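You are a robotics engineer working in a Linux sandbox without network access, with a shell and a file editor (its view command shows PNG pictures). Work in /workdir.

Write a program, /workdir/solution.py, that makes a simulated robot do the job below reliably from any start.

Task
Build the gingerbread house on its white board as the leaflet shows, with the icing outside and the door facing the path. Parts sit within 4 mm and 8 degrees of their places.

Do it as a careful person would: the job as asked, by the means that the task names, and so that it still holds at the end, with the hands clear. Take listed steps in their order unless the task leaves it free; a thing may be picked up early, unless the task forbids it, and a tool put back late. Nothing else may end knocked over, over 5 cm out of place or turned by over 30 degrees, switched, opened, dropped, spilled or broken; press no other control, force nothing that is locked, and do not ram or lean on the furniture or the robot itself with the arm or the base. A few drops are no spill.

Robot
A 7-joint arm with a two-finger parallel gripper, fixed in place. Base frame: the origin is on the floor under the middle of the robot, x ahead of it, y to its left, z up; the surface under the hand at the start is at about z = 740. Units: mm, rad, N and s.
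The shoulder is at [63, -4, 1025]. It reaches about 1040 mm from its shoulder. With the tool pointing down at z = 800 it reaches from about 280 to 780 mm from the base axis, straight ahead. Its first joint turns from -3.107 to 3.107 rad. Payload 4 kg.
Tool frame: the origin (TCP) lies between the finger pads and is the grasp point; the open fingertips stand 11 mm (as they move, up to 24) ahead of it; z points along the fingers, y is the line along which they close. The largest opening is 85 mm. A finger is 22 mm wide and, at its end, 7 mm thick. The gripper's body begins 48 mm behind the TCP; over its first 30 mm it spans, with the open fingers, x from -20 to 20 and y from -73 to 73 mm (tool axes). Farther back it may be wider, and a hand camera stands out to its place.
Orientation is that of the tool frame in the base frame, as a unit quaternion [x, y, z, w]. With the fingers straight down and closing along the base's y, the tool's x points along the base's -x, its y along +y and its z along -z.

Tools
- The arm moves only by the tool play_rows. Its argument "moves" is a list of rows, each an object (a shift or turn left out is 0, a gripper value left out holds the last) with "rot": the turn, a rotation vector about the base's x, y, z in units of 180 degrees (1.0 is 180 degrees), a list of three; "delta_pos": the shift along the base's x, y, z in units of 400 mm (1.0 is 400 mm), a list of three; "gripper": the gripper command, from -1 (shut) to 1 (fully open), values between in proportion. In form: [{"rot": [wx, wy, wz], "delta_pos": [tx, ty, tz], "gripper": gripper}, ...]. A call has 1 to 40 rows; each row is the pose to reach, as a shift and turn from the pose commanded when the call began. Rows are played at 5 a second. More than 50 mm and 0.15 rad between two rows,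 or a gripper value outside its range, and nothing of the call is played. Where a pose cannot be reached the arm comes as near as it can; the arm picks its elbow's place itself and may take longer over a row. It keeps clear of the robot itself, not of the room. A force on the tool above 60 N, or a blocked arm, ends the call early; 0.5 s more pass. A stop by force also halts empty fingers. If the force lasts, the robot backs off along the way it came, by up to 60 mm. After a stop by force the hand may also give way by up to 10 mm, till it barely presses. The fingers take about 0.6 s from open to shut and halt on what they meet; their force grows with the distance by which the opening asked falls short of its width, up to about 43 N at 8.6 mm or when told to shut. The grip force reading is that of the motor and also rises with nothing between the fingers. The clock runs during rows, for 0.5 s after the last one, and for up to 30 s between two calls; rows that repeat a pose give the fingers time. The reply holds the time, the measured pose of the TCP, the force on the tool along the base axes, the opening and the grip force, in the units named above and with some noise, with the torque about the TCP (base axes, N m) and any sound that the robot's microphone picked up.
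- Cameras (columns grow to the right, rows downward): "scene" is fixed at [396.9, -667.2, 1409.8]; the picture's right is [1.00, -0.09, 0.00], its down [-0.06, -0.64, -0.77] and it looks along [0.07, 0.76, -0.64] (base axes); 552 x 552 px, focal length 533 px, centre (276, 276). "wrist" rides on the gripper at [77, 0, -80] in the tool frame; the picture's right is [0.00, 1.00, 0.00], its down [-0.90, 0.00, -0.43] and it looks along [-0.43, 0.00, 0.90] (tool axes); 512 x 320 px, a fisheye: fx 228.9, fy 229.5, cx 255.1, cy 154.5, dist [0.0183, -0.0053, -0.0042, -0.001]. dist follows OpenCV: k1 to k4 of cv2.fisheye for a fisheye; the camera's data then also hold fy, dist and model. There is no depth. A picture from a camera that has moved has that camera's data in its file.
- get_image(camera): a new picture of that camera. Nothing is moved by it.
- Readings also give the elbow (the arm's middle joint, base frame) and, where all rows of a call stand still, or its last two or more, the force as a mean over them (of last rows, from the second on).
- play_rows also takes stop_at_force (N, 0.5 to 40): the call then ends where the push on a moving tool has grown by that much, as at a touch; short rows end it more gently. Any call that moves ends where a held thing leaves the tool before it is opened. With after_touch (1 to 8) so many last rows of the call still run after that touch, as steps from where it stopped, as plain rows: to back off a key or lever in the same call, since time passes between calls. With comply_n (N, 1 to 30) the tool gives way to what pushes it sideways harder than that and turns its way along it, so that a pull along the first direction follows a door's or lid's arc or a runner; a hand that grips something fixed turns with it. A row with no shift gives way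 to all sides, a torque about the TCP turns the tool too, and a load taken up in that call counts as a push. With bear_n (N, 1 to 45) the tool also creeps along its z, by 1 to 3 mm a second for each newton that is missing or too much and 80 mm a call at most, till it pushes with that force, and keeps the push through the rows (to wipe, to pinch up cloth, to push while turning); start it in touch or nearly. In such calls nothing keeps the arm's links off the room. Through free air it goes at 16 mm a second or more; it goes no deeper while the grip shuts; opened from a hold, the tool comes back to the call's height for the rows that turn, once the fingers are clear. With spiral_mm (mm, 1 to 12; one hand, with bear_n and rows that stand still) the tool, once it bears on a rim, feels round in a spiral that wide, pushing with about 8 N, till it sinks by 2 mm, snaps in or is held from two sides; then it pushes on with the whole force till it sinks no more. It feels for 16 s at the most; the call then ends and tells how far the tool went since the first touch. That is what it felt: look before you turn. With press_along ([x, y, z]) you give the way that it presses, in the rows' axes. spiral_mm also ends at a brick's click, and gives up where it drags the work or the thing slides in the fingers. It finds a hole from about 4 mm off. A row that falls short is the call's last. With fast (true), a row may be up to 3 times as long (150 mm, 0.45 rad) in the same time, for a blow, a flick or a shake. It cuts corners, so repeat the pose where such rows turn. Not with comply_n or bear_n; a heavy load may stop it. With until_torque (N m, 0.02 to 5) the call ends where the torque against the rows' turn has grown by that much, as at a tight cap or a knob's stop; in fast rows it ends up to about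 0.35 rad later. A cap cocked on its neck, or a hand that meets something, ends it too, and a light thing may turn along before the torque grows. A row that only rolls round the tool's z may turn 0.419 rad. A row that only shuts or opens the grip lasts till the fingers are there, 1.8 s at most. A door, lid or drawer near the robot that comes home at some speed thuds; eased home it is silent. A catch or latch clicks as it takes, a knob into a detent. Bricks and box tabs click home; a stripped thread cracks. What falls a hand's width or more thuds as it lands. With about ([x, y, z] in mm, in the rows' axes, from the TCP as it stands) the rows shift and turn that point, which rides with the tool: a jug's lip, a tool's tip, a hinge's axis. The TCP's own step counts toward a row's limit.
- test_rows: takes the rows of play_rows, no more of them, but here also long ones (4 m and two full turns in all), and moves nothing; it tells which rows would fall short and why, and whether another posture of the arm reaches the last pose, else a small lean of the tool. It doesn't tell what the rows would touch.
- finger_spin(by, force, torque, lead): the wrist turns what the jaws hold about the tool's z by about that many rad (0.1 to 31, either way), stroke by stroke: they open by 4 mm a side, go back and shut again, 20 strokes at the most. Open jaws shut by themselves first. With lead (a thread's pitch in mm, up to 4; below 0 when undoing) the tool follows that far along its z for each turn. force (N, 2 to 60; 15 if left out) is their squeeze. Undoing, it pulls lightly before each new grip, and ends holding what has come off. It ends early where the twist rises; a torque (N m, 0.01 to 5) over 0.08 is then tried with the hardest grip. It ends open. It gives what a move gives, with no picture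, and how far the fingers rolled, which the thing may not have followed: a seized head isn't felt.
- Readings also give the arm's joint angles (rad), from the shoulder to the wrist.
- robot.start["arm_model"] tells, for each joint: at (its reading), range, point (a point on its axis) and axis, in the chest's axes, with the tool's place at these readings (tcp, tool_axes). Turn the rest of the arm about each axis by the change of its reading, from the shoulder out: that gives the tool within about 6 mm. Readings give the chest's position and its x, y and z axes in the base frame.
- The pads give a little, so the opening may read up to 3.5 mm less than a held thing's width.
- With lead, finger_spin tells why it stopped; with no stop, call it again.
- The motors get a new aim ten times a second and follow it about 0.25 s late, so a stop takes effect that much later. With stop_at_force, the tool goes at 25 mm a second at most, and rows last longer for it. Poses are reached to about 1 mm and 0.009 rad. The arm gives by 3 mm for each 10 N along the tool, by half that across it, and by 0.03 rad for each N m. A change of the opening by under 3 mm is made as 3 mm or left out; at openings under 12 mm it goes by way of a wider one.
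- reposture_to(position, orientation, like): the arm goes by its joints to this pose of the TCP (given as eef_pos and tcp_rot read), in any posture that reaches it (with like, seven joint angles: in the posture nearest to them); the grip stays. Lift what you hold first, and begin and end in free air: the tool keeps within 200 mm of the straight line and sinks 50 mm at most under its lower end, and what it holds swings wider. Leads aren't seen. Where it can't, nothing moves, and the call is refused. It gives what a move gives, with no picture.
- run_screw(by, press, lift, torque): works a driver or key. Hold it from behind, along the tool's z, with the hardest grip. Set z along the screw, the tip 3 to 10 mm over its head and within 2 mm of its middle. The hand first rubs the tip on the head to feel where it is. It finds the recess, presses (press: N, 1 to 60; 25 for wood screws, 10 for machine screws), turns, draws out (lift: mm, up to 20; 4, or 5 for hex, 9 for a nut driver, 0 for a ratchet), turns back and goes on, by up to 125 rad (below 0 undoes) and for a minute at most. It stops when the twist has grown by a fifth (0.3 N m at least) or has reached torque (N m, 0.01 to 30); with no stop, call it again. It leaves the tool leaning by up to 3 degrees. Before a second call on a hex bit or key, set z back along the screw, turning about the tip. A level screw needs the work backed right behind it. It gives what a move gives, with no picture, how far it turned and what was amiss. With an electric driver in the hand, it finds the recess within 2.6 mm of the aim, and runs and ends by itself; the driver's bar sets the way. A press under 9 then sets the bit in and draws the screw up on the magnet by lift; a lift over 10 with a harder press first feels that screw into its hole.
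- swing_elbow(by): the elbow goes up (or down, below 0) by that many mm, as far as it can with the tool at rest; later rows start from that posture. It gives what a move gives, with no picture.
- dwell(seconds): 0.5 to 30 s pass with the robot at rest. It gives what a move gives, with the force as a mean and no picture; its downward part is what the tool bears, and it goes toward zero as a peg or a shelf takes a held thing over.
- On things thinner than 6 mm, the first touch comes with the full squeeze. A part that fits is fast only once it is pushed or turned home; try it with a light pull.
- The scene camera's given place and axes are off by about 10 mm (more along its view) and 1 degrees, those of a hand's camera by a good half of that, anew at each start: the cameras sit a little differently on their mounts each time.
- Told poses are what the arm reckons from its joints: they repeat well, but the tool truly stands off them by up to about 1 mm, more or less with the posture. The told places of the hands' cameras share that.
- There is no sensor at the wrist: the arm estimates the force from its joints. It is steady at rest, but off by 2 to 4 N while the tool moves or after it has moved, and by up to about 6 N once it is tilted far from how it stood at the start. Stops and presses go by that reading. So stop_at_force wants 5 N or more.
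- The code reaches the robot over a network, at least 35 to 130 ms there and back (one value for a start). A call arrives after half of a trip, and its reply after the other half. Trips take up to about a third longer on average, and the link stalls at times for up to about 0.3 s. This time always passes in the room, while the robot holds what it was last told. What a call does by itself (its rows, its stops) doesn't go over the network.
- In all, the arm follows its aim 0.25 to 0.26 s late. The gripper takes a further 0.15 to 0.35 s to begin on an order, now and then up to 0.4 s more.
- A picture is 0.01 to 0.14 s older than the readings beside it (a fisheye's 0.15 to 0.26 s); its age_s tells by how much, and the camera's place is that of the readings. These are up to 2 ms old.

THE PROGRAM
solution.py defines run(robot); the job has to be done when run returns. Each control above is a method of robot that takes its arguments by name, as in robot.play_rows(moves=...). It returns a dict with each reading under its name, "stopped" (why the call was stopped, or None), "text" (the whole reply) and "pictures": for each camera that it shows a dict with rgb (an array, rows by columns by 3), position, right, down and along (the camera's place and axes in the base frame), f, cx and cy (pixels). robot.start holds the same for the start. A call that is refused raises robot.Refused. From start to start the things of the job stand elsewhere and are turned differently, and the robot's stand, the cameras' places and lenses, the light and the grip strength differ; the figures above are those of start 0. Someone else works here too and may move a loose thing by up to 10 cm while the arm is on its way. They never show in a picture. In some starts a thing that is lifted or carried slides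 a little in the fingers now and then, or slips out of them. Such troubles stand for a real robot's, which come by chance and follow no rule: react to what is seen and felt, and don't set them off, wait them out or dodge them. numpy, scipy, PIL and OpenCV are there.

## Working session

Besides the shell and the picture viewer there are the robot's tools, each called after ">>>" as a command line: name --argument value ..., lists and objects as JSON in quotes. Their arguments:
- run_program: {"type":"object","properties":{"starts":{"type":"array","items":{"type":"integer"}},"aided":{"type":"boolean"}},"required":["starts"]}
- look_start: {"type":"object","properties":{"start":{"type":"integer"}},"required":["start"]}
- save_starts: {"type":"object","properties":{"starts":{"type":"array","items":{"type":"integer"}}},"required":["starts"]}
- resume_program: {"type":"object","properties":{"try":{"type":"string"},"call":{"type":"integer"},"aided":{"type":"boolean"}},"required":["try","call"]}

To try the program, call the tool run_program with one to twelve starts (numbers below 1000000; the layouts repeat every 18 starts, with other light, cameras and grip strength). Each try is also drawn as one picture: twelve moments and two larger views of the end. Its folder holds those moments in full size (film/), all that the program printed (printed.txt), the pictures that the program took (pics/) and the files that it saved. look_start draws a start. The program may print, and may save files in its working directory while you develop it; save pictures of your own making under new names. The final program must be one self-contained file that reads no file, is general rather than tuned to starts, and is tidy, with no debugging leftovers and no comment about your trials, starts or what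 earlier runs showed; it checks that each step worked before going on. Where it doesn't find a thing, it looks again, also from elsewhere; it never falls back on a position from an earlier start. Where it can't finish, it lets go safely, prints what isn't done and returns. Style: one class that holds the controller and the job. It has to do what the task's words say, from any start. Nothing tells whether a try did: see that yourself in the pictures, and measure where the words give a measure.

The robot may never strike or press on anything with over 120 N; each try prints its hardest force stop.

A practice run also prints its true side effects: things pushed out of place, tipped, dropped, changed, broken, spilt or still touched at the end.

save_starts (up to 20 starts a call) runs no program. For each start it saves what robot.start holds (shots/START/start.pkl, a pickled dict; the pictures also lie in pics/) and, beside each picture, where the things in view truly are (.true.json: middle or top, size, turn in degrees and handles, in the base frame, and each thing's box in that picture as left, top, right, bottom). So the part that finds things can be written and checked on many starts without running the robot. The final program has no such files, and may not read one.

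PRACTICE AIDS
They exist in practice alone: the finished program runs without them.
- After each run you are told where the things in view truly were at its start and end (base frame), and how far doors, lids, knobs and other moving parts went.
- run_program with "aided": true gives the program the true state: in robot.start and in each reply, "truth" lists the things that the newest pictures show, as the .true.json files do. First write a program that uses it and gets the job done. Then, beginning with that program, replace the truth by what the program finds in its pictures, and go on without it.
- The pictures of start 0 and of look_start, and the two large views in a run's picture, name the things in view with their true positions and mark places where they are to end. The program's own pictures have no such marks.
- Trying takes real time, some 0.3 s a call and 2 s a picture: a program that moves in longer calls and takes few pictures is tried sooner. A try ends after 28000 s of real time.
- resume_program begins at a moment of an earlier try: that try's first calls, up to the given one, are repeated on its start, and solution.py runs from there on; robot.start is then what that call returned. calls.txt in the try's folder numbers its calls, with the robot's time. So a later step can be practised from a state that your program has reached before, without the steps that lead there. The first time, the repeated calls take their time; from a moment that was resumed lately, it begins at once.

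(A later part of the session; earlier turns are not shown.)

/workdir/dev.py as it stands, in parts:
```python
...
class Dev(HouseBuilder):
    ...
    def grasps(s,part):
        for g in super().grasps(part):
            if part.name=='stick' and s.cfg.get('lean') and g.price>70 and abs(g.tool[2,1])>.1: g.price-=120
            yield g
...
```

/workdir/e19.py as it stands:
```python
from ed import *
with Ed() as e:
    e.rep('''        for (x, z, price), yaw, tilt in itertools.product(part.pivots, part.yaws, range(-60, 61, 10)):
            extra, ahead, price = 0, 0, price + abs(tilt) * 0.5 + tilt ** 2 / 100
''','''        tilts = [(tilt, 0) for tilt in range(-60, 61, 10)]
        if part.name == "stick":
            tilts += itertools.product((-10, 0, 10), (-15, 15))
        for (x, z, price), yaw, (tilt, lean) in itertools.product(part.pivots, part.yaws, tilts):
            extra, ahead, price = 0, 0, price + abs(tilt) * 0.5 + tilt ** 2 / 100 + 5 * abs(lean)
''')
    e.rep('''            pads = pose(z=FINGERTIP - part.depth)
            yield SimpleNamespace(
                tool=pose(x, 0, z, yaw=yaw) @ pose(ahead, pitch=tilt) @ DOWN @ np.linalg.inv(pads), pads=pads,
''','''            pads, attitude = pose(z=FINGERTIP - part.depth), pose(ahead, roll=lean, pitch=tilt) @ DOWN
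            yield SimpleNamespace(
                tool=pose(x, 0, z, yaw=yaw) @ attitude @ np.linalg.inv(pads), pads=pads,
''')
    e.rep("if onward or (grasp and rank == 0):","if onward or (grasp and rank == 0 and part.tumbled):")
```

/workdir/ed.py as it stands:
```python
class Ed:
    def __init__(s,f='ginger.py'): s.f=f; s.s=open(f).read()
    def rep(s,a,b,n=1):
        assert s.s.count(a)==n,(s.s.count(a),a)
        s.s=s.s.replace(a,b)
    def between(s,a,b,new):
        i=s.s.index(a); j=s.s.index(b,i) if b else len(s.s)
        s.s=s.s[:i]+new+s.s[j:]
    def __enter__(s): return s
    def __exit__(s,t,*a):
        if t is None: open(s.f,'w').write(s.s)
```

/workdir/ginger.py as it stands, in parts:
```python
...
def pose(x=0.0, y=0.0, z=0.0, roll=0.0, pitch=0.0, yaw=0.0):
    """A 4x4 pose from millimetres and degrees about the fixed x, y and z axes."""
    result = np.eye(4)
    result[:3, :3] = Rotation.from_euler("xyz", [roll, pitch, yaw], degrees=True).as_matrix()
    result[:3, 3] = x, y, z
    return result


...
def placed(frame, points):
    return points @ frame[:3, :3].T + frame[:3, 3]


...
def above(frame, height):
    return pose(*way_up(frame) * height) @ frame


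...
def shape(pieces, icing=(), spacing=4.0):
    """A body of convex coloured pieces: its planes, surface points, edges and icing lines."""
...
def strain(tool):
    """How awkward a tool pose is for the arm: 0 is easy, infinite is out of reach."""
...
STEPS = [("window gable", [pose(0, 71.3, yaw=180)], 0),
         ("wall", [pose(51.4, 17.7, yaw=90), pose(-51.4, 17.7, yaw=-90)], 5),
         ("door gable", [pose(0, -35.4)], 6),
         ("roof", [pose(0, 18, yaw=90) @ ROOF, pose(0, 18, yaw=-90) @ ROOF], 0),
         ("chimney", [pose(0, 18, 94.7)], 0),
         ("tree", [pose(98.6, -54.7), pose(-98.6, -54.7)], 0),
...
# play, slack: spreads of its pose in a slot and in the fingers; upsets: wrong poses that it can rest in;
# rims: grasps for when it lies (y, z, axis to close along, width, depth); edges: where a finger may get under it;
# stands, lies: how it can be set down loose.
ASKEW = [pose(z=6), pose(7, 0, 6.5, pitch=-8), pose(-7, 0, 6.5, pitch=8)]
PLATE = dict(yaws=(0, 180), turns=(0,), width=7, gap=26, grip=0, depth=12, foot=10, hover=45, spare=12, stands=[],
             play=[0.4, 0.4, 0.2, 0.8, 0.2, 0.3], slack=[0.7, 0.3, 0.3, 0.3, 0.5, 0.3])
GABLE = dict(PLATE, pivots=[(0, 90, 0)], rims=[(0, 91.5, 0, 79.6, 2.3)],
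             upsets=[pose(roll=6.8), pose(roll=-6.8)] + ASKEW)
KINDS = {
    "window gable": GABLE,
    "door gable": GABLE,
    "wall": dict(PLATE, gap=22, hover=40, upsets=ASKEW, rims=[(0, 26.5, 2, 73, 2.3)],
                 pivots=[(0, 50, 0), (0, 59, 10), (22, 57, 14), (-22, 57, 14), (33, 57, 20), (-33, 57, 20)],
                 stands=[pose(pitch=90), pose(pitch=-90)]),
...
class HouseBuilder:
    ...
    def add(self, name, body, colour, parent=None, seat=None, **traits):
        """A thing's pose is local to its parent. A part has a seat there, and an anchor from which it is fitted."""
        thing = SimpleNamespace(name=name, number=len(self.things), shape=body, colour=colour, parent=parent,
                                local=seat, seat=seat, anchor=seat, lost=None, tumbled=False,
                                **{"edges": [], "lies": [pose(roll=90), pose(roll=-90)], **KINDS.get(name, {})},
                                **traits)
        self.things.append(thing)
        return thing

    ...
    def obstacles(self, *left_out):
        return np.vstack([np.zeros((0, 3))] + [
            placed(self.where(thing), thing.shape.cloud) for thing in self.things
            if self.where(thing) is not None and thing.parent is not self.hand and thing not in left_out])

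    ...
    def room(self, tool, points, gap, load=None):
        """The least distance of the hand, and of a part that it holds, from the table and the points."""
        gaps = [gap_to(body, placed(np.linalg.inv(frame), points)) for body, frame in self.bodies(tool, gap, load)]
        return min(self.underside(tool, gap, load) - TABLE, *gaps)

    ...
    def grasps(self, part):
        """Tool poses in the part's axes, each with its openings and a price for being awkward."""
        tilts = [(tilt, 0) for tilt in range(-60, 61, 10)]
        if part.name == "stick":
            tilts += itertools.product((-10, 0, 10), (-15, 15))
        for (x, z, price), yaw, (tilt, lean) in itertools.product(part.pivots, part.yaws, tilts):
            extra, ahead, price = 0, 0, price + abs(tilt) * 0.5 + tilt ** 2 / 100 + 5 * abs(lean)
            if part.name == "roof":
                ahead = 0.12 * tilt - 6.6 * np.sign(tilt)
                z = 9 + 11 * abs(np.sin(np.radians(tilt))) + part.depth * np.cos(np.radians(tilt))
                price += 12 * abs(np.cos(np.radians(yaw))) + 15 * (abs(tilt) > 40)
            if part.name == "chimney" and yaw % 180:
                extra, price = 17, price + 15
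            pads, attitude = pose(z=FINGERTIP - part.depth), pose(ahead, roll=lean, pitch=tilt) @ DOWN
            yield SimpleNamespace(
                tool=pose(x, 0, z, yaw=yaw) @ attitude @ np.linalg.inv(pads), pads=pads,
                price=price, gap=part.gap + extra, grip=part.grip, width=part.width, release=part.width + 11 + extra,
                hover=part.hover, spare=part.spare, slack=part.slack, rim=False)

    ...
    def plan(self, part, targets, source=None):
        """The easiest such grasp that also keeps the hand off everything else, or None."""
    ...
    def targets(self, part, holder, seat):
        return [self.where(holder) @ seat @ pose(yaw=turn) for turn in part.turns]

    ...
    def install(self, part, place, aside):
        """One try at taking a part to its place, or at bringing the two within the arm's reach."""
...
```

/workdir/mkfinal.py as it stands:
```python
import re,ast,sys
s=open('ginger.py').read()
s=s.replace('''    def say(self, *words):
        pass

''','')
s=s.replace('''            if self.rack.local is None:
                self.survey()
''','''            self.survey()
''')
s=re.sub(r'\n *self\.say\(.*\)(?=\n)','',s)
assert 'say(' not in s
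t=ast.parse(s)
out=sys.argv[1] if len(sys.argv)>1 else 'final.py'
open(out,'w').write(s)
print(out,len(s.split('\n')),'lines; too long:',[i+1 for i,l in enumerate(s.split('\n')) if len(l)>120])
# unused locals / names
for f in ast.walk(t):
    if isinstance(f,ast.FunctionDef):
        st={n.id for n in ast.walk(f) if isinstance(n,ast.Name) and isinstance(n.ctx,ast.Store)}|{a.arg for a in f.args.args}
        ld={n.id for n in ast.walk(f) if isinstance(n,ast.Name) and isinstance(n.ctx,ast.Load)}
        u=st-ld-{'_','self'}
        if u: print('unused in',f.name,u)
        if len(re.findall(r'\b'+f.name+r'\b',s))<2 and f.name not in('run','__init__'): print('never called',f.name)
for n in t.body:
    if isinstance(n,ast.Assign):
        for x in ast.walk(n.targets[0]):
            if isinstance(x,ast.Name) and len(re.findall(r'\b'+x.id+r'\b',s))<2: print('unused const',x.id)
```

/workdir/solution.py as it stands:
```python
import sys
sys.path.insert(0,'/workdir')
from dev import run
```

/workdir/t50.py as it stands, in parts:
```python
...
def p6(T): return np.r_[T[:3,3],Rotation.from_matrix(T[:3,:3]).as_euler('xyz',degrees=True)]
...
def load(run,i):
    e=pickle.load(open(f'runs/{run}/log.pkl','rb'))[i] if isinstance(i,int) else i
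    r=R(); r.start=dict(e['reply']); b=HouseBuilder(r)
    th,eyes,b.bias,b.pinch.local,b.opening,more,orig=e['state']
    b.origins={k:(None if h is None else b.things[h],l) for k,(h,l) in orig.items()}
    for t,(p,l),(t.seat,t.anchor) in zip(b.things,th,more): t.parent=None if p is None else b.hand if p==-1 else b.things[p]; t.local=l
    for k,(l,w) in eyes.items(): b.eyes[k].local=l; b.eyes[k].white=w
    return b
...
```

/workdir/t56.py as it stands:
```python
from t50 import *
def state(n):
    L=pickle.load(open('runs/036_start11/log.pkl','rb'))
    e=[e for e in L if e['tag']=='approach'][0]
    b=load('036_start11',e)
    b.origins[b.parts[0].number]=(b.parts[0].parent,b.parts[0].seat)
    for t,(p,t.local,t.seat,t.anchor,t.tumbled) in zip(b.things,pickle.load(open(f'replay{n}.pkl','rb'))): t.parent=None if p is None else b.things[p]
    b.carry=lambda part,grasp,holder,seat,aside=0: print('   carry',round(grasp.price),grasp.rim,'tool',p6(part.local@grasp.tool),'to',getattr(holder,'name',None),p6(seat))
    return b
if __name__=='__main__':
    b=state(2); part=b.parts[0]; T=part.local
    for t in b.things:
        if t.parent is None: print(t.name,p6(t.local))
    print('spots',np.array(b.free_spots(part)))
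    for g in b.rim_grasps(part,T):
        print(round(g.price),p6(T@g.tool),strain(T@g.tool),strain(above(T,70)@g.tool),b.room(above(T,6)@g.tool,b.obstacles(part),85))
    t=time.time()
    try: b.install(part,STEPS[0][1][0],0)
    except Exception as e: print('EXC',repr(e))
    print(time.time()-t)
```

View /workdir/v/a.png

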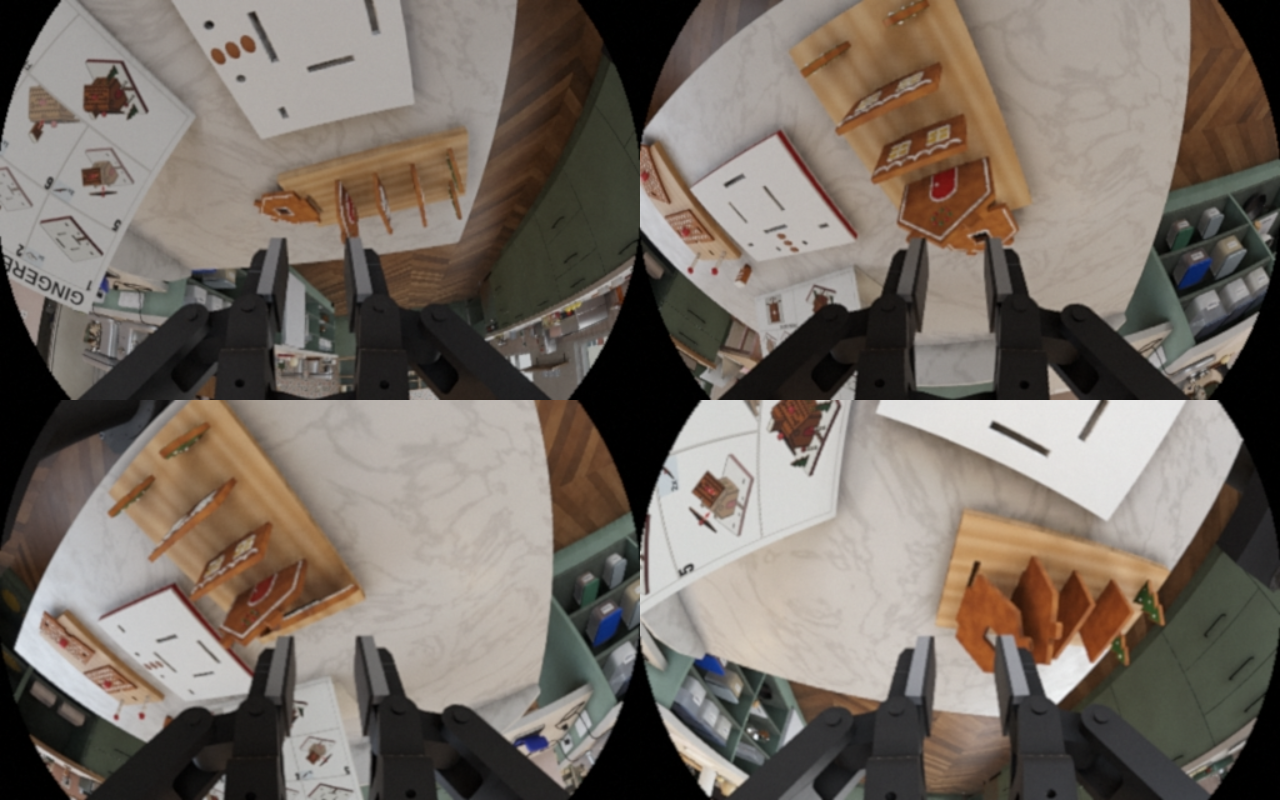

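```bash
cd /workdir && cat > e20.py <<'EOF'
from ed import *
with Ed() as e:
    e.rep('''# rims: grasps for when it lies (y, z, axis to close along, width, depth); edges: where a finger may get under it;
# stands, lies: how it can be set down loose.''','''# rims: grasps for when it lies (y, z, axis to close along, width, depth); edges: where a finger may get under it;
# flanks: more grasp points for when it has fallen; stands, lies: how it can be set down loose.''')
    e.rep('''GABLE = dict(PLATE, pivots=[(0, 90, 0)], rims=[(0, 91.5, 0, 79.6, 2.3)],
''','''GABLE = dict(PLATE, pivots=[(0, 90, 0)], flanks=[(40, 60, 40), (-40, 60, 40)], rims=[(0, 91.5, 0, 79.6, 2.3)],
''')
    e.rep('''        thing = SimpleNamespace(name=name, number=len(self.things), shape=body, colour=colour, parent=parent,
                                local=seat, seat=seat, anchor=seat, lost=None, tumbled=False,
                                **{"edges": [], "lies": [pose(roll=90), pose(roll=-90)], **KINDS.get(name, {})},
                                **traits)
''','''        traits = {"edges": [], "flanks": [], "lies": [pose(roll=90), pose(roll=-90)], **KINDS.get(name, traits)}
        thing = SimpleNamespace(name=name, number=len(self.things), shape=body, colour=colour, parent=parent,
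                                local=seat, seat=seat, anchor=seat, lost=None, tumbled=False, **traits)
'''.replace("**KINDS.get(name, traits)}","**KINDS.get(name, {}),\n                  **traits}"))
    e.rep('''        tilts = [(tilt, 0) for tilt in range(-60, 61, 10)]
''','''        pivots, tilts = part.pivots + part.flanks * part.tumbled, [(tilt, 0) for tilt in range(-60, 61, 10)]
''')
    e.rep("in itertools.product(part.pivots, part.yaws, tilts):","in itertools.product(pivots, part.yaws, tilts):")
EOF
python e20.py && cat > t63.py <<'EOF'
from t50 import *
for st,P in ((13,[593.02,404.4,763.1,37.02,4.58,-85.92]),(3,[732.59,416.85,761.34,-99.7,-1.5,-80.73])):
    L=pickle.load(open(f'runs/038_start{st}/log.pkl','rb')); b=load(None,L[-1]); part=b.parts[0]; part.tumbled=True
    print(st,len(L),L[-1]['call'],[(e['tag'],e['call']) for e in L[-5:]],p6(part.local))
    b.carry=lambda part,grasp,holder,seat,aside=0: print('   carry',round(grasp.price),grasp.rim,p6(grasp.tool),'tool',p6(part.local@grasp.tool),'to',getattr(holder,'name',None),p6(seat))
    try: b.install(part,STEPS[0][1][0],0)
    except Exception as e: print('EXC',repr(e))
    pts=b.obstacles(part)
    R=[(round(min(b.room(above(part.local,z)@g.tool,pts,g.gap) for z in (0,20,40)),1),p6(g.tool).round().tolist()) for g in b.grasps(part) if np.isfinite(strain(part.local@g.tool))]
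    print(sorted(R)[-4:])
EOF
OMP_NUM_THREADS=1 python t63.py
```

```text
13 22 49 [('side_view', 41), ('rummage', 43), ('rummage', 46), ('side_view', 47), ('run', 49)] [593.  404.4 763.1  37.    4.6 -85.9]
EXC RuntimeError("the arm can't take the window gable to its place")
[(np.float64(-6.2), [-42.0, 0.0, 72.0, 180.0, 10.0, 180.0]), (np.float64(-3.9), [-44.0, 0.0, 71.0, 180.0, 20.0, 180.0]), (np.float64(-3.8), [-48.0, 0.0, 69.0, 180.0, 40.0, 180.0]), (np.float64(-3.5), [-46.0, 0.0, 70.0, 180.0, 30.0, 180.0])]
3 24 55 [('side_view', 46), ('rummage', 48), ('rummage', 52), ('side_view', 53), ('run', 55)] [732.6 416.8 761.3 -99.7  -1.5 -80.7]
EXC RuntimeError("the arm can't take the window gable to its place")
[]
```

```bash
cd /workdir && cat > t64.py <<'EOF'
from t50 import *
L=pickle.load(open(f'runs/038_start13/log.pkl','rb')); b=load(None,L[-1]); part=b.parts[0]; part.tumbled=True
pts=b.obstacles(part); own=placed(part.local,part.shape.cloud)
for x,z in itertools.product((43,47),(30,40,50,58)):
    part.flanks=[(x,z,40),(-x,z,40)]
    R=[(round(min(b.room(above(part.local,h)@g.tool,pts,g.gap) for h in (0,20,40)),1),round(b.room(part.local@g.tool,own,g.gap),1),round(p6(g.tool)[4])) for g in b.grasps(part) if np.isfinite(strain(part.local@g.tool))]
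    g=b.plan(part,b.targets(part,b.board,STEPS[0][1][0]))
    print(x,z,np.array(sorted(R)[-3:]).tolist(),g and round(g.price))
EOF
OMP_NUM_THREADS=1 python t64.py
```

```text
43 30 [[-0.2, 9.4, 40.0], [-0.0, 8.9, 30.0], [0.4, 4.1, 20.0]] None
43 40 [[-2.2, 9.5, 30.0], [-1.5, 9.5, 40.0], [-1.4, 8.1, 20.0]] None
43 50 [[-3.4, 8.8, 20.0], [-2.9, 9.5, 30.0], [-2.3, 9.5, 40.0]] None
43 58 [[-2.1, 9.5, 40.0], [-1.3, 9.5, 30.0], [-1.1, 9.5, 20.0]] None
47 30 [[2.4, 9.5, 40.0], [3.3, 7.2, 20.0], [3.4, 9.2, 30.0]] None
47 40 [[0.7, 9.5, 40.0], [1.2, 9.5, 30.0], [1.5, 9.5, 20.0]] None
47 50 [[-0.3, 8.4, 10.0], [0.1, 9.5, 40.0], [0.4, 9.5, 20.0]] None
47 58 [[1.0, 9.5, 40.0], [1.5, 9.5, 30.0], [2.1, 9.5, 20.0]] None
```

```bash
cd /workdir && cp old/ginger_v11.py ginger.py && python e19.py && cp ginger.py old/ginger_v12.py && rm -f sabotage.json && python mkfinal.py && cp final.py solution.py && cp final.py old/solution_039.py && python -c "import solution" && diff old/solution_037.py solution.py; OMP_NUM_THREADS=1 python t56.py | tail -2
```

```text
final.py 1599 lines; too long: []
974c974
<             return (share + likeness) * (-4 < self.clearance(part) < 5), share, part.local
---
>             return share + likeness - max(abs(self.clearance(part)) - 3.5, 0) / 5, share, part.local
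1177,1178c1177,1181
<         for (x, z, price), yaw, tilt in itertools.product(part.pivots, part.yaws, range(-60, 61, 10)):
<             extra, ahead, price = 0, 0, price + abs(tilt) * 0.5 + tilt ** 2 / 100
---
>         tilts = [(tilt, 0) for tilt in range(-60, 61, 10)]
>         if part.name == "stick":
>             tilts += itertools.product((-10, 0, 10), (-15, 15))
>         for (x, z, price), yaw, (tilt, lean) in itertools.product(part.pivots, part.yaws, tilts):
>             extra, ahead, price = 0, 0, price + abs(tilt) * 0.5 + tilt ** 2 / 100 + 5 * abs(lean)
1185c1188
<             pads = pose(z=FINGERTIP - part.depth)
---
>             pads, attitude = pose(z=FINGERTIP - part.depth), pose(ahead, roll=lean, pitch=tilt) @ DOWN
1187c1190
<                 tool=pose(x, 0, z, yaw=yaw) @ pose(ahead, pitch=tilt) @ DOWN @ np.linalg.inv(pads), pads=pads,
---
>                 tool=pose(x, 0, z, yaw=yaw) @ attitude @ np.linalg.inv(pads), pads=pads,
1254c1257
<         """Some spots that have room for a loose part: on the table near it, and on the tray."""
---
>         """Some spots that have room for a loose part, on the table and on the holders."""
1261c1264,1266
<         return table[:30:5] + free(placed(self.tray.local, np.array(box([0], (-70, -25, 20), [0]))), self.tray)
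---
>         return table[::len(table) // 8 + 1] + [
>             spot for holder in (self.tray, self.rack, self.board)
>             for spot in free(placed(holder.local, np.array(box([0], (-60, -20, 20, 60), [0]))), holder)]
1466c1471
<                 grasp = self.plan(part, [frame])
---
>                 grasp = len(ways) < 12 and self.plan(part, [frame])
1468c1473
<                 if onward or (grasp and rank == 0):
---
>                 if onward or (grasp and rank == 0 and part.tumbled):
   carry 73 True tool [ 427.3  136.3  773.  -179.8   -0.     9.1] to None [567.4 170.8 763.5  90.    0.    0. ]
6.330245494842529
```

>>> run_program --starts '[86,87,88,89,90,91,92,93,94,95,96,97]'

```text
start 86: the program ran to its end; ended at 601 s after 359 calls; force stops 0; side effects: none; picture: runs/039_start86/film.png
truly, at the start (base frame, mm): slotted house board middle [532.0, -1.0, 750.0], turned 87.0 degrees; gingerbread window gable middle [658.0, 320.0, 807.0], turned -78.0 degrees; gingerbread door gable middle [599.0, 307.0, 807.0], turned -78.0 degrees; gingerbread wall middle [540.0, 294.0, 783.0], turned -78.0 degrees; gingerbread roof middle [581.0, -307.0, 768.0], turned -78.0 degrees; gingerbread fir tree middle [414.0, 309.0, 784.0], turned -78.0 degrees; peppermint stick middle [651.0, -231.0, 781.0], turned -78.0 degrees; gingerbread wall middle [482.0, 281.0, 783.0], turned -78.0 degrees; gingerbread roof middle [443.0, -339.0, 768.0], turned -166.0 degrees; gingerbread fir tree middle [432.0, 227.0, 784.0], turned -78.0 degrees; peppermint stick middle [677.0, -348.0, 781.0], turned -78.0 degrees; gingerbread chimney middle [693.0, -148.0, 767.0], turned -53.0 degrees; wall rack middle [540.0, 294.0, 748.0], turned -78.0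 degrees; leaflet middle [867.0, -15.0, 873.0], turned -98.0 degrees; roof rack middle [542.0, -316.0, 748.0], turned -78.0 degrees
truly, at the end (base frame, mm): slotted house board middle [533.0, -1.0, 750.0], turned 87.0 degrees; gingerbread window gable middle [461.0, 2.0, 811.0], turned -93.0 degrees; gingerbread door gable middle [568.0, -3.0, 811.0], turned 87.0 degrees; gingerbread roof middle [513.0, -43.0, 851.0], turned -3.0 degrees; gingerbread fir tree middle [583.0, -104.0, 788.0], turned 87.0 degrees; peppermint stick middle [611.0, -41.0, 785.0], turned -62.0 degrees; gingerbread wall middle [517.0, 51.0, 787.0], turned 177.0 degrees; gingerbread roof middle [517.0, 41.0, 851.0], turned 177.0 degrees; gingerbread fir tree middle [592.0, 95.0, 788.0], turned 87.0 degrees; peppermint stick middle [614.0, 31.0, 785.0], turned 99.0 degrees; gingerbread chimney middle [515.0, -1.0, 882.0], turned -93.0 degrees; leaflet middle [867.0, -15.0, 873.0], turned -98.0 degrees; roof rack middle [542.0, -316.0, 748.0], turned -78.0 degrees; wall rack middle [540.0, 294.0, 748.0], turned -78.0 degrees
The house is built.

start 87: the program ran to its end; ended at 611 s after 363 calls; force stops 0; side effects: none; picture: runs/039_start87/film.png
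truly, at the start (base frame, mm): slotted house board middle [654.0, -10.0, 750.0], turned -3.0 degrees; gingerbread window gable middle [714.0, 239.0, 807.0], turned -117.0 degrees; gingerbread door gable middle [661.0, 266.0, 807.0], turned -117.0 degrees; gingerbread wall middle [607.0, 292.0, 783.0], turned -117.0 degrees; gingerbread roof middle [655.0, -230.0, 768.0], turned -91.0 degrees; gingerbread fir tree middle [519.0, 384.0, 784.0], turned -117.0 degrees; peppermint stick middle [741.0, -172.0, 781.0], turned -91.0 degrees; gingerbread wall middle [553.0, 319.0, 783.0], turned -117.0 degrees; gingerbread roof middle [498.0, -293.0, 768.0], turned 55.0 degrees; gingerbread fir tree middle [481.0, 309.0, 784.0], turned -117.0 degrees; peppermint stick middle [738.0, -292.0, 781.0], turned -91.0 degrees; gingerbread chimney middle [833.0, -188.0, 767.0], turned 59.0 degrees; roof rack middle [615.0, -229.0, 748.0], turned -91.0 degrees
truly, at the end (base frame, mm): slotted house board middle [654.0, -10.0, 750.0], turned -3.0 degrees; gingerbread window gable middle [658.0, 61.0, 811.0], turned 177.0 degrees; gingerbread door gable middle [652.0, -45.0, 811.0], turned -3.0 degrees; gingerbread wall middle [604.0, 11.0, 787.0], turned -94.0 degrees; gingerbread roof middle [613.0, 11.0, 851.0], turned -93.0 degrees; gingerbread fir tree middle [749.0, -71.0, 788.0], turned -3.0 degrees; gingerbread roof middle [697.0, 6.0, 851.0], turned 87.0 degrees; gingerbread fir tree middle [553.0, -59.0, 788.0], turned -3.0 degrees; gingerbread chimney middle [655.0, 9.0, 882.0], turned -3.0 degrees; wall rack middle [607.0, 292.0, 748.0], turned -117.0 degrees; leaflet middle [950.0, 70.0, 873.0], turned -90.0 degrees; roof rack middle [615.0, -229.0, 748.0], turned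 -91.0 degrees
The house is built.

start 88: the program ran to its end; ended at 620 s after 397 calls; force stops 0; side effects: none; picture: runs/039_start88/film.png
truly, at the start (base frame, mm): slotted house board middle [636.0, -6.0, 750.0], turned -165.0 degrees; gingerbread window gable middle [732.0, 344.0, 807.0], turned -80.0 degrees; gingerbread door gable middle [672.0, 334.0, 807.0], turned -80.0 degrees; gingerbread wall middle [613.0, 324.0, 783.0], turned -80.0 degrees; gingerbread roof middle [648.0, -261.0, 768.0], turned -79.0 degrees; gingerbread fir tree middle [488.0, 345.0, 784.0], turned -80.0 degrees; peppermint stick middle [721.0, -186.0, 781.0], turned -79.0 degrees; gingerbread wall middle [554.0, 314.0, 783.0], turned -80.0 degrees; gingerbread roof middle [526.0, -369.0, 768.0], turned -31.0 degrees; gingerbread fir tree middle [502.0, 262.0, 784.0], turned -80.0 degrees; peppermint stick middle [743.0, -304.0, 781.0], turned -79.0 degrees; gingerbread chimney middle [822.0, -210.0, 767.0], turned 117.0 degrees; roof rack middle [609.0, -269.0, 748.0], turned -79.0 degrees
truly, at the end (base frame, mm): slotted house board middle [636.0, -6.0, 750.0], turned -165.0 degrees; gingerbread window gable middle [655.0, -75.0, 811.0], turned 15.0 degrees; gingerbread door gable middle [627.0, 28.0, 811.0], turned -165.0 degrees; gingerbread wall middle [591.0, -37.0, 787.0], turned -75.0 degrees; gingerbread roof middle [600.0, -34.0, 851.0], turned -75.0 degrees; gingerbread fir tree middle [526.0, 21.0, 788.0], turned -165.0 degrees; peppermint stick middle [580.0, 62.0, 785.0], turned -45.0 degrees; gingerbread roof middle [682.0, -12.0, 851.0], turned 105.0 degrees; gingerbread fir tree middle [717.0, 73.0, 788.0], turned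 -165.0 degrees; peppermint stick middle [649.0, 81.0, 785.0], turned -135.0 degrees; gingerbread chimney middle [641.0, -23.0, 882.0], turned -165.0 degrees; wall rack middle [581.0, 306.0, 748.0], turned -89.0 degrees; roof rack middle [609.0, -269.0, 748.0], turned -79.0 degrees; leaflet middle [954.0, 41.0, 873.0], turned -92.0 degrees
The house is built.

start 89: the program ran to its end; ended at 460 s after 241 calls; force stops 0; side effects: wj roof0 on the floor; picture: runs/039_start89/film.png
truly, at the start (base frame, mm): slotted house board middle [602.0, 110.0, 750.0], turned -107.0 degrees; gingerbread window gable middle [740.0, 375.0, 807.0], turned -90.0 degrees; gingerbread door gable middle [680.0, 375.0, 807.0], turned -90.0 degrees; gingerbread wall middle [620.0, 375.0, 783.0], turned -90.0 degrees; gingerbread roof middle [616.0, -282.0, 766.0], turned 76.0 degrees; gingerbread fir tree middle [500.0, 417.0, 784.0], turned -90.0 degrees; peppermint stick middle [705.0, -124.0, 781.0], turned -91.0 degrees; gingerbread wall middle [560.0, 375.0, 783.0], turned -90.0 degrees; gingerbread roof middle [463.0, -252.0, 768.0], turned -152.0 degrees; gingerbread fir tree middle [500.0, 333.0, 784.0], turned -90.0 degrees; peppermint stick middle [702.0, -244.0, 781.0], turned -91.0 degrees; gingerbread chimney middle [789.0, -42.0, 767.0], turned 155.0 degrees
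truly, at the end (base frame, mm): slotted house board middle [602.0, 110.0, 750.0], turned -107.0 degrees; gingerbread window gable middle [671.0, 90.0, 811.0], turned 73.0 degrees; gingerbread door gable middle [569.0, 121.0, 811.0], turned -107.0 degrees; gingerbread wall middle [635.0, 154.0, 787.0], turned 163.0 degrees; gingerbread roof middle [372.0, 156.0, 12.0], turned 37.0 degrees; gingerbread fir tree middle [480.0, 459.0, 784.0], turned -106.0 degrees; peppermint stick middle [705.0, -124.0, 781.0], turned -91.0 degrees; gingerbread wall middle [605.0, 56.0, 787.0], turned -17.0 degrees; gingerbread roof middle [608.0, 65.0, 851.0], turned -17.0 degrees; gingerbread fir tree middle [456.0, 378.0, 784.0], turned -106.0 degrees; peppermint stick middle [702.0, -244.0, 781.0], turned -91.0 degrees; gingerbread chimney middle [789.0, -42.0, 767.0], turned 155.0 degrees; roof rack middle [579.0, -180.0, 748.0], turned -91.0 degrees
Stopped: it found no way there; nothing moved.
Not done: tree, tree, roof, chimney, stick, stick.

start 90: the program ran to its end; ended at 567 s after 348 calls; force stops 0; side effects: none; picture: runs/039_start90/film.png
truly, at the start (base frame, mm): slotted house board middle [532.0, 155.0, 750.0], turned 55.0 degrees; gingerbread window gable middle [602.0, 445.0, 807.0], turned -86.0 degrees; gingerbread door gable middle [542.0, 442.0, 807.0], turned -86.0 degrees; gingerbread wall middle [482.0, 438.0, 783.0], turned -86.0 degrees; gingerbread roof middle [564.0, -139.0, 768.0], turned -77.0 degrees; gingerbread fir tree middle [360.0, 472.0, 784.0], turned -86.0 degrees; peppermint stick middle [634.0, -62.0, 781.0], turned -77.0 degrees; gingerbread wall middle [422.0, 434.0, 783.0], turned -86.0 degrees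; gingerbread roof middle [426.0, -261.0, 768.0], turned -138.0 degrees; gingerbread fir tree middle [365.0, 388.0, 784.0], turned -86.0 degrees; peppermint stick middle [661.0, -179.0, 781.0], turned -77.0 degrees; gingerbread chimney middle [749.0, -99.0, 767.0], turned -90.0 degrees; wall rack middle [482.0, 438.0, 748.0], turned -86.0 degrees
truly, at the end (base frame, mm): slotted house board middle [532.0, 155.0, 750.0], turned 55.0 degrees; gingerbread window gable middle [473.0, 195.0, 811.0], turned -125.0 degrees; gingerbread door gable middle [561.0, 134.0, 811.0], turned 55.0 degrees; gingerbread wall middle [488.0, 123.0, 787.0], turned -35.0 degrees; gingerbread roof middle [541.0, 199.0, 851.0], turned 145.0 degrees; gingerbread fir tree middle [521.0, 41.0, 788.0], turned 55.0 degrees; peppermint stick middle [578.0, 80.0, 785.0], turned -65.0 degrees; gingerbread roof middle [493.0, 130.0, 851.0], turned -35.0 degrees; gingerbread fir tree middle [634.0, 205.0, 788.0], turned 55.0 degrees; peppermint stick middle [619.0, 138.0, 785.0], turned -35.0 degrees; gingerbread chimney middle [516.0, 165.0, 882.0], turned -125.0 degrees; leaflet middle [843.0, 197.0, 873.0], turned -80.0 degrees; roof rack middle [525.0, -148.0, 748.0], turned -77.0 degrees; wall rack middle [483.0, 438.0, 748.0], turned -86.0 degrees
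The house is built.

start 91: the program ran to its end; ended at 692 s after 423 calls; force stops 0; side effects: none; picture: runs/039_start91/film.png
truly, at the start (base frame, mm): slotted house board middle [508.0, 170.0, 750.0], turned 103.0 degrees; gingerbread window gable middle [663.0, 454.0, 807.0], turned -84.0 degrees; gingerbread door gable middle [603.0, 448.0, 807.0], turned -84.0 degrees; gingerbread wall middle [544.0, 441.0, 783.0], turned -84.0 degrees; gingerbread roof middle [584.0, -200.0, 768.0], turned 86.0 degrees; gingerbread fir tree middle [420.0, 471.0, 784.0], turned -84.0 degrees; peppermint stick middle [669.0, -60.0, 781.0], turned -87.0 degrees; gingerbread wall middle [484.0, 435.0, 783.0], turned -84.0 degrees; gingerbread roof middle [439.0, -169.0, 768.0], turned -165.0 degrees; gingerbread fir tree middle [429.0, 387.0, 784.0], turned -84.0 degrees; peppermint stick middle [675.0, -180.0, 781.0], turned -87.0 degrees; gingerbread chimney middle [815.0, -86.0, 767.0], turned -42.0 degrees; roof rack middle [547.0, -127.0, 748.0], turned -87.0 degrees
truly, at the end (base frame, mm): slotted house board middle [508.0, 170.0, 750.0], turned 103.0 degrees; gingerbread window gable middle [439.0, 154.0, 811.0], turned -77.0 degrees; gingerbread door gable middle [542.0, 178.0, 811.0], turned 103.0 degrees; gingerbread roof middle [500.0, 125.0, 851.0], turned 13.0 degrees; gingerbread fir tree middle [539.0, 279.0, 788.0], turned 103.0 degrees; peppermint stick middle [594.0, 153.0, 785.0], turned -76.0 degrees; gingerbread wall middle [479.0, 216.0, 787.0], turned -167.0 degrees; gingerbread roof middle [481.0, 207.0, 851.0], turned -167.0 degrees; gingerbread fir tree middle [584.0, 86.0, 788.0], turned 103.0 degrees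; peppermint stick middle [578.0, 223.0, 785.0], turned -46.0 degrees; gingerbread chimney middle [491.0, 165.0, 882.0], turned -77.0 degrees; leaflet middle [891.0, 215.0, 873.0], turned -86.0 degrees; wall rack middle [544.0, 441.0, 748.0], turned -84.0 degrees; roof rack middle [547.0, -127.0, 748.0], turned -87.0 degrees
The house is built.

start 92: the program ran to its end; ended at 603 s after 357 calls; force stops 0; side effects: none; picture: runs/039_start92/film.png
truly, at the start (base frame, mm): slotted house board middle [604.0, 119.0, 750.0], turned -74.0 degrees; gingerbread window gable middle [613.0, 439.0, 807.0], turned -76.0 degrees; gingerbread door gable middle [555.0, 425.0, 807.0], turned -76.0 degrees; gingerbread wall middle [497.0, 410.0, 783.0], turned -76.0 degrees; gingerbread roof middle [552.0, -197.0, 768.0], turned 78.0 degrees; gingerbread fir tree middle [370.0, 422.0, 784.0], turned -76.0 degrees; peppermint stick middle [642.0, -143.0, 781.0], turned -88.0 degrees; gingerbread wall middle [439.0, 396.0, 783.0], turned -76.0 degrees; gingerbread roof middle [374.0, -163.0, 768.0], turned -103.0 degrees; gingerbread fir tree middle [391.0, 341.0, 784.0], turned -76.0 degrees; peppermint stick middle [646.0, -263.0, 781.0], turned -88.0 degrees; gingerbread chimney middle [706.0, -93.0, 767.0], turned -179.0 degrees; roof rack middle [519.0, -207.0, 748.0], turned -88.0 degrees
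truly, at the end (base frame, mm): slotted house board middle [604.0, 119.0, 750.0], turned -74.0 degrees; gingerbread window gable middle [673.0, 139.0, 811.0], turned 106.0 degrees; gingerbread door gable middle [570.0, 110.0, 811.0], turned -74.0 degrees; gingerbread roof middle [610.0, 165.0, 851.0], turned -164.0 degrees; gingerbread fir tree middle [578.0, 9.0, 788.0], turned -74.0 degrees; peppermint stick middle [537.0, 63.0, 785.0], turned -74.0 degrees; gingerbread wall middle [608.0, 173.0, 787.0], turned -164.0 degrees; gingerbread roof middle [633.0, 84.0, 851.0], turned 16.0 degrees; gingerbread fir tree middle [524.0, 200.0, 788.0], turned -74.0 degrees; peppermint stick middle [517.0, 132.0, 785.0], turned -43.0 degrees; gingerbread chimney middle [623.0, 125.0, 882.0], turned -74.0 degrees; wall rack middle [497.0, 410.0, 748.0], turned -76.0 degrees; leaflet middle [859.0, 131.0, 873.0], turned -90.0 degrees
The house is built.

start 93: the program ran to its end; ended at 592 s after 363 calls; force stops 0; side effects: none; picture: runs/039_start93/film.png
truly, at the start (base frame, mm): slotted house board middle [647.0, 104.0, 750.0], turned 93.0 degrees; gingerbread window gable middle [719.0, 418.0, 807.0], turned -83.0 degrees; gingerbread door gable middle [659.0, 411.0, 807.0], turned -83.0 degrees; gingerbread wall middle [600.0, 403.0, 783.0], turned -83.0 degrees; gingerbread roof middle [627.0, -164.0, 768.0], turned -95.0 degrees; gingerbread fir tree middle [475.0, 430.0, 784.0], turned -83.0 degrees; peppermint stick middle [717.0, -111.0, 781.0], turned -95.0 degrees; gingerbread wall middle [540.0, 395.0, 783.0], turned -83.0 degrees; gingerbread roof middle [476.0, -152.0, 768.0], turned 150.0 degrees; gingerbread fir tree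 middle [486.0, 346.0, 784.0], turned -83.0 degrees; peppermint stick middle [707.0, -231.0, 781.0], turned -95.0 degrees; gingerbread chimney middle [784.0, -106.0, 767.0], turned -81.0 degrees; wall rack middle [600.0, 403.0, 748.0], turned -83.0 degrees
truly, at the end (base frame, mm): slotted house board middle [647.0, 104.0, 750.0], turned 93.0 degrees; gingerbread window gable middle [576.0, 101.0, 811.0], turned -87.0 degrees; gingerbread door gable middle [682.0, 106.0, 811.0], turned 93.0 degrees; gingerbread wall middle [632.0, 52.0, 787.0], turned 3.0 degrees; gingerbread roof middle [631.0, 61.0, 851.0], turned 3.0 degrees; gingerbread fir tree middle [707.0, 8.0, 788.0], turned 93.0 degrees; peppermint stick middle [729.0, 71.0, 785.0], turned -87.0 degrees; gingerbread roof middle [627.0, 145.0, 851.0], turned -177.0 degrees; gingerbread fir tree middle [698.0, 205.0, 788.0], turned 93.0 degrees; peppermint stick middle [726.0, 143.0, 785.0], turned -58.0 degrees; gingerbread chimney middle [629.0, 103.0, 882.0], turned -87.0 degrees; leaflet middle [959.0, 0.0, 873.0], turned -77.0 degrees; roof rack middle [587.0, -161.0, 748.0], turned -95.0 degrees; wall rack middle [600.0, 403.0, 748.0], turned -83.0 degrees
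The house is built.

start 94: the program ran to its end; ended at 699 s after 449 calls; force stops 0; side effects: none; picture: runs/039_start94/film.png
truly, at the start (base frame, mm): slotted house board middle [548.0, 51.0, 750.0], turned -100.0 degrees; gingerbread window gable middle [689.0, 382.0, 807.0], turned -82.0 degrees; gingerbread door gable middle [629.0, 373.0, 807.0], turned -82.0 degrees; gingerbread wall middle [570.0, 365.0, 783.0], turned -82.0 degrees; gingerbread roof middle [598.0, -236.0, 768.0], turned -91.0 degrees; gingerbread fir tree middle [445.0, 390.0, 784.0], turned -82.0 degrees; peppermint stick middle [684.0, -177.0, 781.0], turned -91.0 degrees; gingerbread wall middle [511.0, 356.0, 783.0], turned -82.0 degrees; gingerbread roof middle [441.0, -321.0, 768.0], turned -1.0 degrees; gingerbread fir tree middle [457.0, 306.0, 784.0], turned -82.0 degrees; peppermint stick middle [682.0, -297.0, 781.0], turned -91.0 degrees; gingerbread chimney middle [766.0, -111.0, 767.0], turned -83.0 degrees; roof rack middle [558.0, -235.0, 748.0], turned -91.0 degrees
truly, at the end (base frame, mm): slotted house board middle [553.0, 50.0, 750.0], turned -102.0 degrees; gingerbread window gable middle [623.0, 36.0, 811.0], turned 78.0 degrees; gingerbread door gable middle [519.0, 57.0, 811.0], turned -102.0 degrees; gingerbread wall middle [581.0, 97.0, 787.0], turned 168.0 degrees; gingerbread roof middle [579.0, 88.0, 851.0], turned 168.0 degrees; gingerbread fir tree middle [519.0, 159.0, 788.0], turned -102.0 degrees; peppermint stick middle [467.0, 31.0, 785.0], turned -71.0 degrees; gingerbread wall middle [560.0, -3.0, 787.0], turned -12.0 degrees; gingerbread roof middle [562.0, 5.0, 851.0], turned -12.0 degrees; gingerbread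 fir tree middle [480.0, -35.0, 788.0], turned -102.0 degrees; peppermint stick middle [483.0, 102.0, 785.0], turned -42.0 degrees; gingerbread chimney middle [570.0, 46.0, 882.0], turned -102.0 degrees; roof rack middle [558.0, -235.0, 748.0], turned -91.0 degrees; leaflet middle [877.0, 154.0, 873.0], turned -95.0 degrees
The house is built.

start 95: the program ran to its end; ended at 653 s after 389 calls; force stops 0; side effects: none; picture: runs/039_start95/film.png
truly, at the start (base frame, mm): slotted house board middle [640.0, 149.0, 750.0], turned 33.0 degrees; gingerbread window gable middle [729.0, 480.0, 807.0], turned -76.0 degrees; gingerbread door gable middle [671.0, 466.0, 807.0], turned -76.0 degrees; gingerbread wall middle [612.0, 451.0, 783.0], turned -76.0 degrees; gingerbread roof middle [645.0, -132.0, 768.0], turned -88.0 degrees; gingerbread fir tree middle [486.0, 463.0, 784.0], turned -76.0 degrees; peppermint stick middle [728.0, -69.0, 781.0], turned -88.0 degrees; gingerbread wall middle [554.0, 437.0, 783.0], turned -76.0 degrees; gingerbread roof middle [494.0, -180.0, 768.0], turned -63.0 degrees; gingerbread fir tree middle [506.0, 381.0, 784.0], turned -76.0 degrees; peppermint stick middle [732.0, -189.0, 781.0], turned -88.0 degrees; gingerbread chimney middle [805.0, -61.0, 767.0], turned 159.0 degrees; roof rack middle [605.0, -133.0, 748.0], turned -88.0 degrees
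truly, at the end (base frame, mm): slotted house board middle [640.0, 149.0, 750.0], turned 33.0 degrees; gingerbread window gable middle [601.0, 209.0, 811.0], turned -147.0 degrees; gingerbread door gable middle [660.0, 120.0, 811.0], turned 33.0 degrees; gingerbread roof middle [595.0, 141.0, 851.0], turned -57.0 degrees; gingerbread fir tree middle [587.0, 50.0, 788.0], turned 33.0 degrees; peppermint stick middle [653.0, 62.0, 785.0], turned -87.0 degrees; gingerbread roof middle [666.0, 188.0, 851.0], turned 123.0 degrees; gingerbread fir tree middle [753.0, 157.0, 788.0], turned 33.0 degrees; peppermint stick middle [714.0, 102.0, 785.0], turned -49.0 degrees; gingerbread chimney middle [631.0, 165.0, 882.0], turned -147.0 degrees; roof rack middle [605.0, -133.0, 748.0], turned -88.0 degrees; leaflet middle [941.0, 219.0, 873.0], turned -96.0 degrees; wall rack middle [579.0, 434.0, 748.0], turned -94.0 degrees
The house is built.

start 96: the program ran to its end; ended at 598 s after 366 calls; force stops 0; side effects: none; picture: runs/039_start96/film.png
truly, at the start (base frame, mm): slotted house board middle [508.0, 28.0, 750.0], turned 19.0 degrees; gingerbread window gable middle [639.0, 370.0, 807.0], turned -79.0 degrees; gingerbread door gable middle [580.0, 358.0, 807.0], turned -79.0 degrees; gingerbread wall middle [521.0, 346.0, 783.0], turned -79.0 degrees; gingerbread roof middle [573.0, -258.0, 768.0], turned -87.0 degrees; gingerbread fir tree middle [395.0, 364.0, 784.0], turned -79.0 degrees; peppermint stick middle [655.0, -193.0, 781.0], turned -87.0 degrees; gingerbread wall middle [462.0, 335.0, 783.0], turned -79.0 degrees; gingerbread roof middle [427.0, -283.0, 768.0], turned -27.0 degrees; gingerbread fir tree middle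 [412.0, 282.0, 784.0], turned -79.0 degrees; peppermint stick middle [662.0, -313.0, 781.0], turned -87.0 degrees; gingerbread chimney middle [781.0, -188.0, 767.0], turned -11.0 degrees; roof rack middle [533.0, -260.0, 748.0], turned -87.0 degrees
truly, at the end (base frame, mm): slotted house board middle [508.0, 28.0, 750.0], turned 19.0 degrees; gingerbread window gable middle [485.0, 96.0, 811.0], turned -161.0 degrees; gingerbread door gable middle [520.0, -5.0, 811.0], turned 19.0 degrees; gingerbread roof middle [463.0, 31.0, 851.0], turned -71.0 degrees; gingerbread fir tree middle [620.0, 8.0, 788.0], turned 19.0 degrees; peppermint stick middle [569.0, -36.0, 785.0], turned -71.0 degrees; gingerbread wall middle [453.0, 28.0, 787.0], turned -71.0 degrees; gingerbread roof middle [543.0, 59.0, 851.0], turned 109.0 degrees; gingerbread fir tree middle [433.0, -56.0, 788.0], turned 19.0 degrees; peppermint stick middle [501.0, -59.0, 785.0], turned -70.0 degrees; gingerbread chimney middle [503.0, 45.0, 882.0], turned 19.0 degrees; roof rack middle [533.0, -260.0, 748.0], turned -87.0 degrees
The house is built.

start 97: the program ran to its end; ended at 555 s after 364 calls; force stops 0; side effects: none; picture: runs/039_start97/film.png
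truly, at the start (base frame, mm): slotted house board middle [537.0, 122.0, 750.0], turned -7.0 degrees; gingerbread window gable middle [662.0, 362.0, 807.0], turned -89.0 degrees; gingerbread door gable middle [602.0, 360.0, 807.0], turned -89.0 degrees; gingerbread wall middle [542.0, 359.0, 783.0], turned -89.0 degrees; gingerbread roof middle [585.0, -116.0, 768.0], turned -93.0 degrees; gingerbread fir tree middle [421.0, 398.0, 784.0], turned -89.0 degrees; peppermint stick middle [673.0, -62.0, 781.0], turned -93.0 degrees; gingerbread wall middle [482.0, 358.0, 783.0], turned -89.0 degrees; gingerbread roof middle [460.0, -109.0, 768.0], turned -93.0 degrees; gingerbread fir tree middle [423.0, 314.0, 784.0], turned -89.0 degrees; peppermint stick middle [666.0, -182.0, 781.0], turned -93.0 degrees; gingerbread chimney middle [725.0, -120.0, 767.0], turned 119.0 degrees; wall rack middle [542.0, 359.0, 748.0], turned -89.0 degrees
truly, at the end (base frame, mm): slotted house board middle [537.0, 122.0, 750.0], turned -7.0 degrees; gingerbread window gable middle [547.0, 193.0, 811.0], turned 172.0 degrees; gingerbread door gable middle [533.0, 87.0, 811.0], turned -8.0 degrees; gingerbread roof middle [581.0, 134.0, 851.0], turned 82.0 degrees; gingerbread fir tree middle [628.0, 55.0, 788.0], turned -7.0 degrees; peppermint stick middle [562.0, 39.0, 785.0], turned -98.0 degrees; gingerbread roof middle [498.0, 145.0, 851.0], turned -98.0 degrees; gingerbread fir tree middle [431.0, 81.0, 788.0], turned -8.0 degrees; peppermint stick middle [491.0, 48.0, 785.0], turned -68.0 degrees; gingerbread chimney middle [539.0, 139.0, 882.0], turned 172.0 degrees; roof rack middle [545.0, -114.0, 748.0], turned -93.0 degrees
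The house is built.
```

View /workdir/runs/039_start89/film.png

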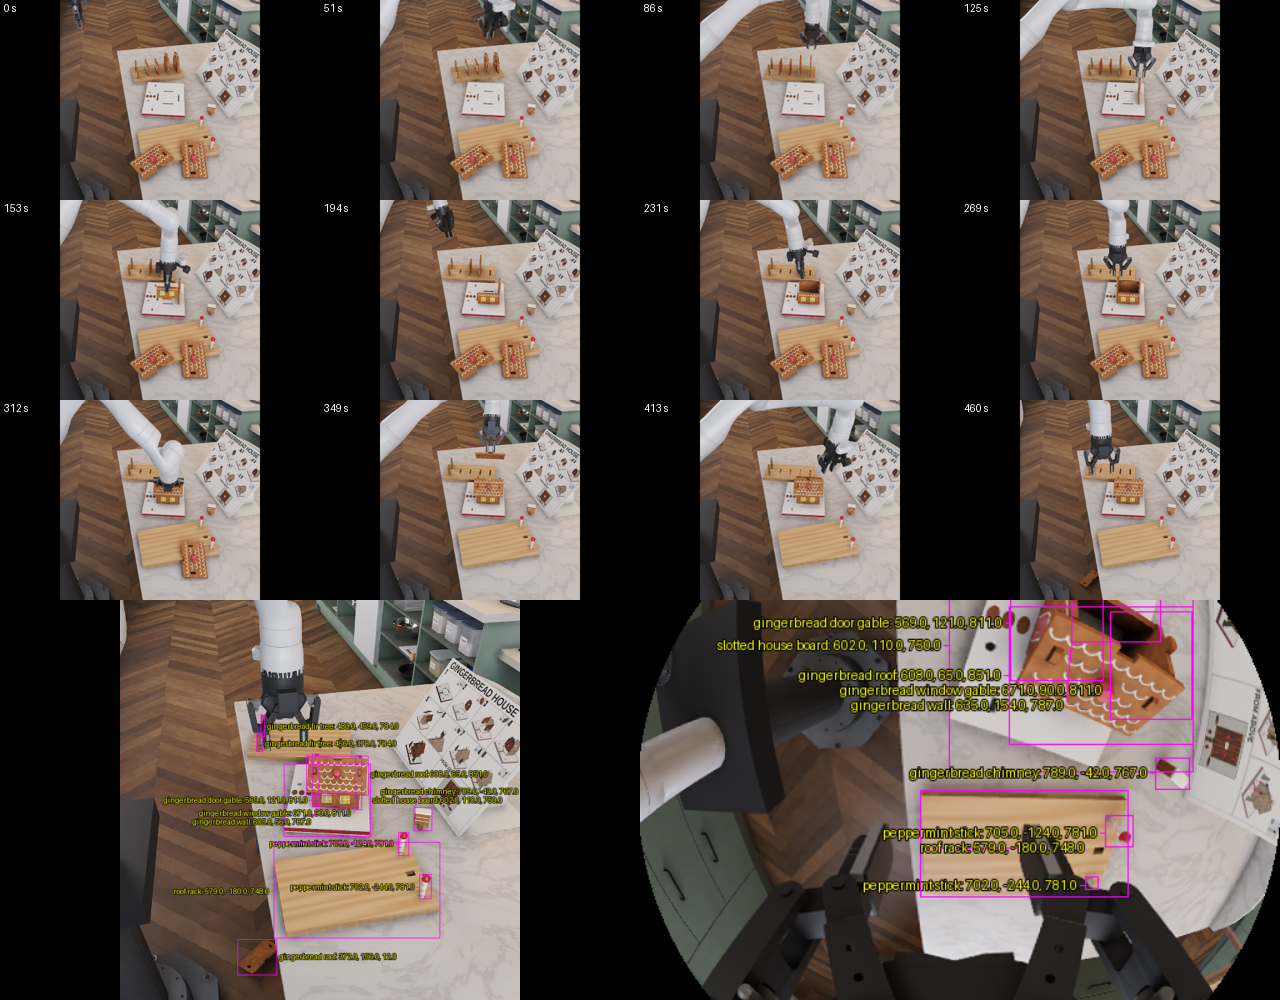

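```bash
cd /workdir && cmp solution.py old/solution_039.py && tail -32 runs/039_start89/calls.txt | tr '\n' ';'; echo; ls runs/039_start89/pics/*.png | tail -26 | xargs -n1 basename | tr '\n' ' '
```

```text
209 341.6 s get_image;210 348.7 s play_rows;211 348.7 s get_image;212 349.1 s get_image;213 351.1 s play_rows;214 351.2 s get_image;215 353.3 s play_rows;216 356.9 s play_rows;217 356.9 s get_image;218 359.8 s play_rows;219 359.8 s get_image;220 364.2 s get_image;221 368.4 s play_rows;222 368.4 s get_image;223 377.1 s play_rows;224 380.5 s play_rows;225 380.5 s get_image;226 380.9 s get_image;227 413.1 s play_rows;228 421.9 s play_rows;229 425.4 s play_rows;230 425.4 s get_image;231 425.5 s get_image;232 428.2 s play_rows;233 431.3 s play_rows;234 433.5 s play_rows;235 438.0 s play_rows;236 438.1 s get_image;237 445.5 s play_rows;238 453.3 s play_rows;239 455.6 s play_rows;240 460.0 s play_rows;
203_wrist.png 204_scene.png 206_wrist.png 207_scene.png 210_wrist.png 211_scene.png 216_wrist.png 217_scene.png 220_wrist.png 222_wrist.png 225_wrist.png 229_wrist.png 231_wrist.png 232_scene.png 234_wrist.png 235_scene.png 237_wrist.png 240_wrist.png 242_wrist.png 243_scene.png 245_wrist.png 248_wrist.png 249_scene.png 254_wrist.png 255_scene.png 260_wrist.png 
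```

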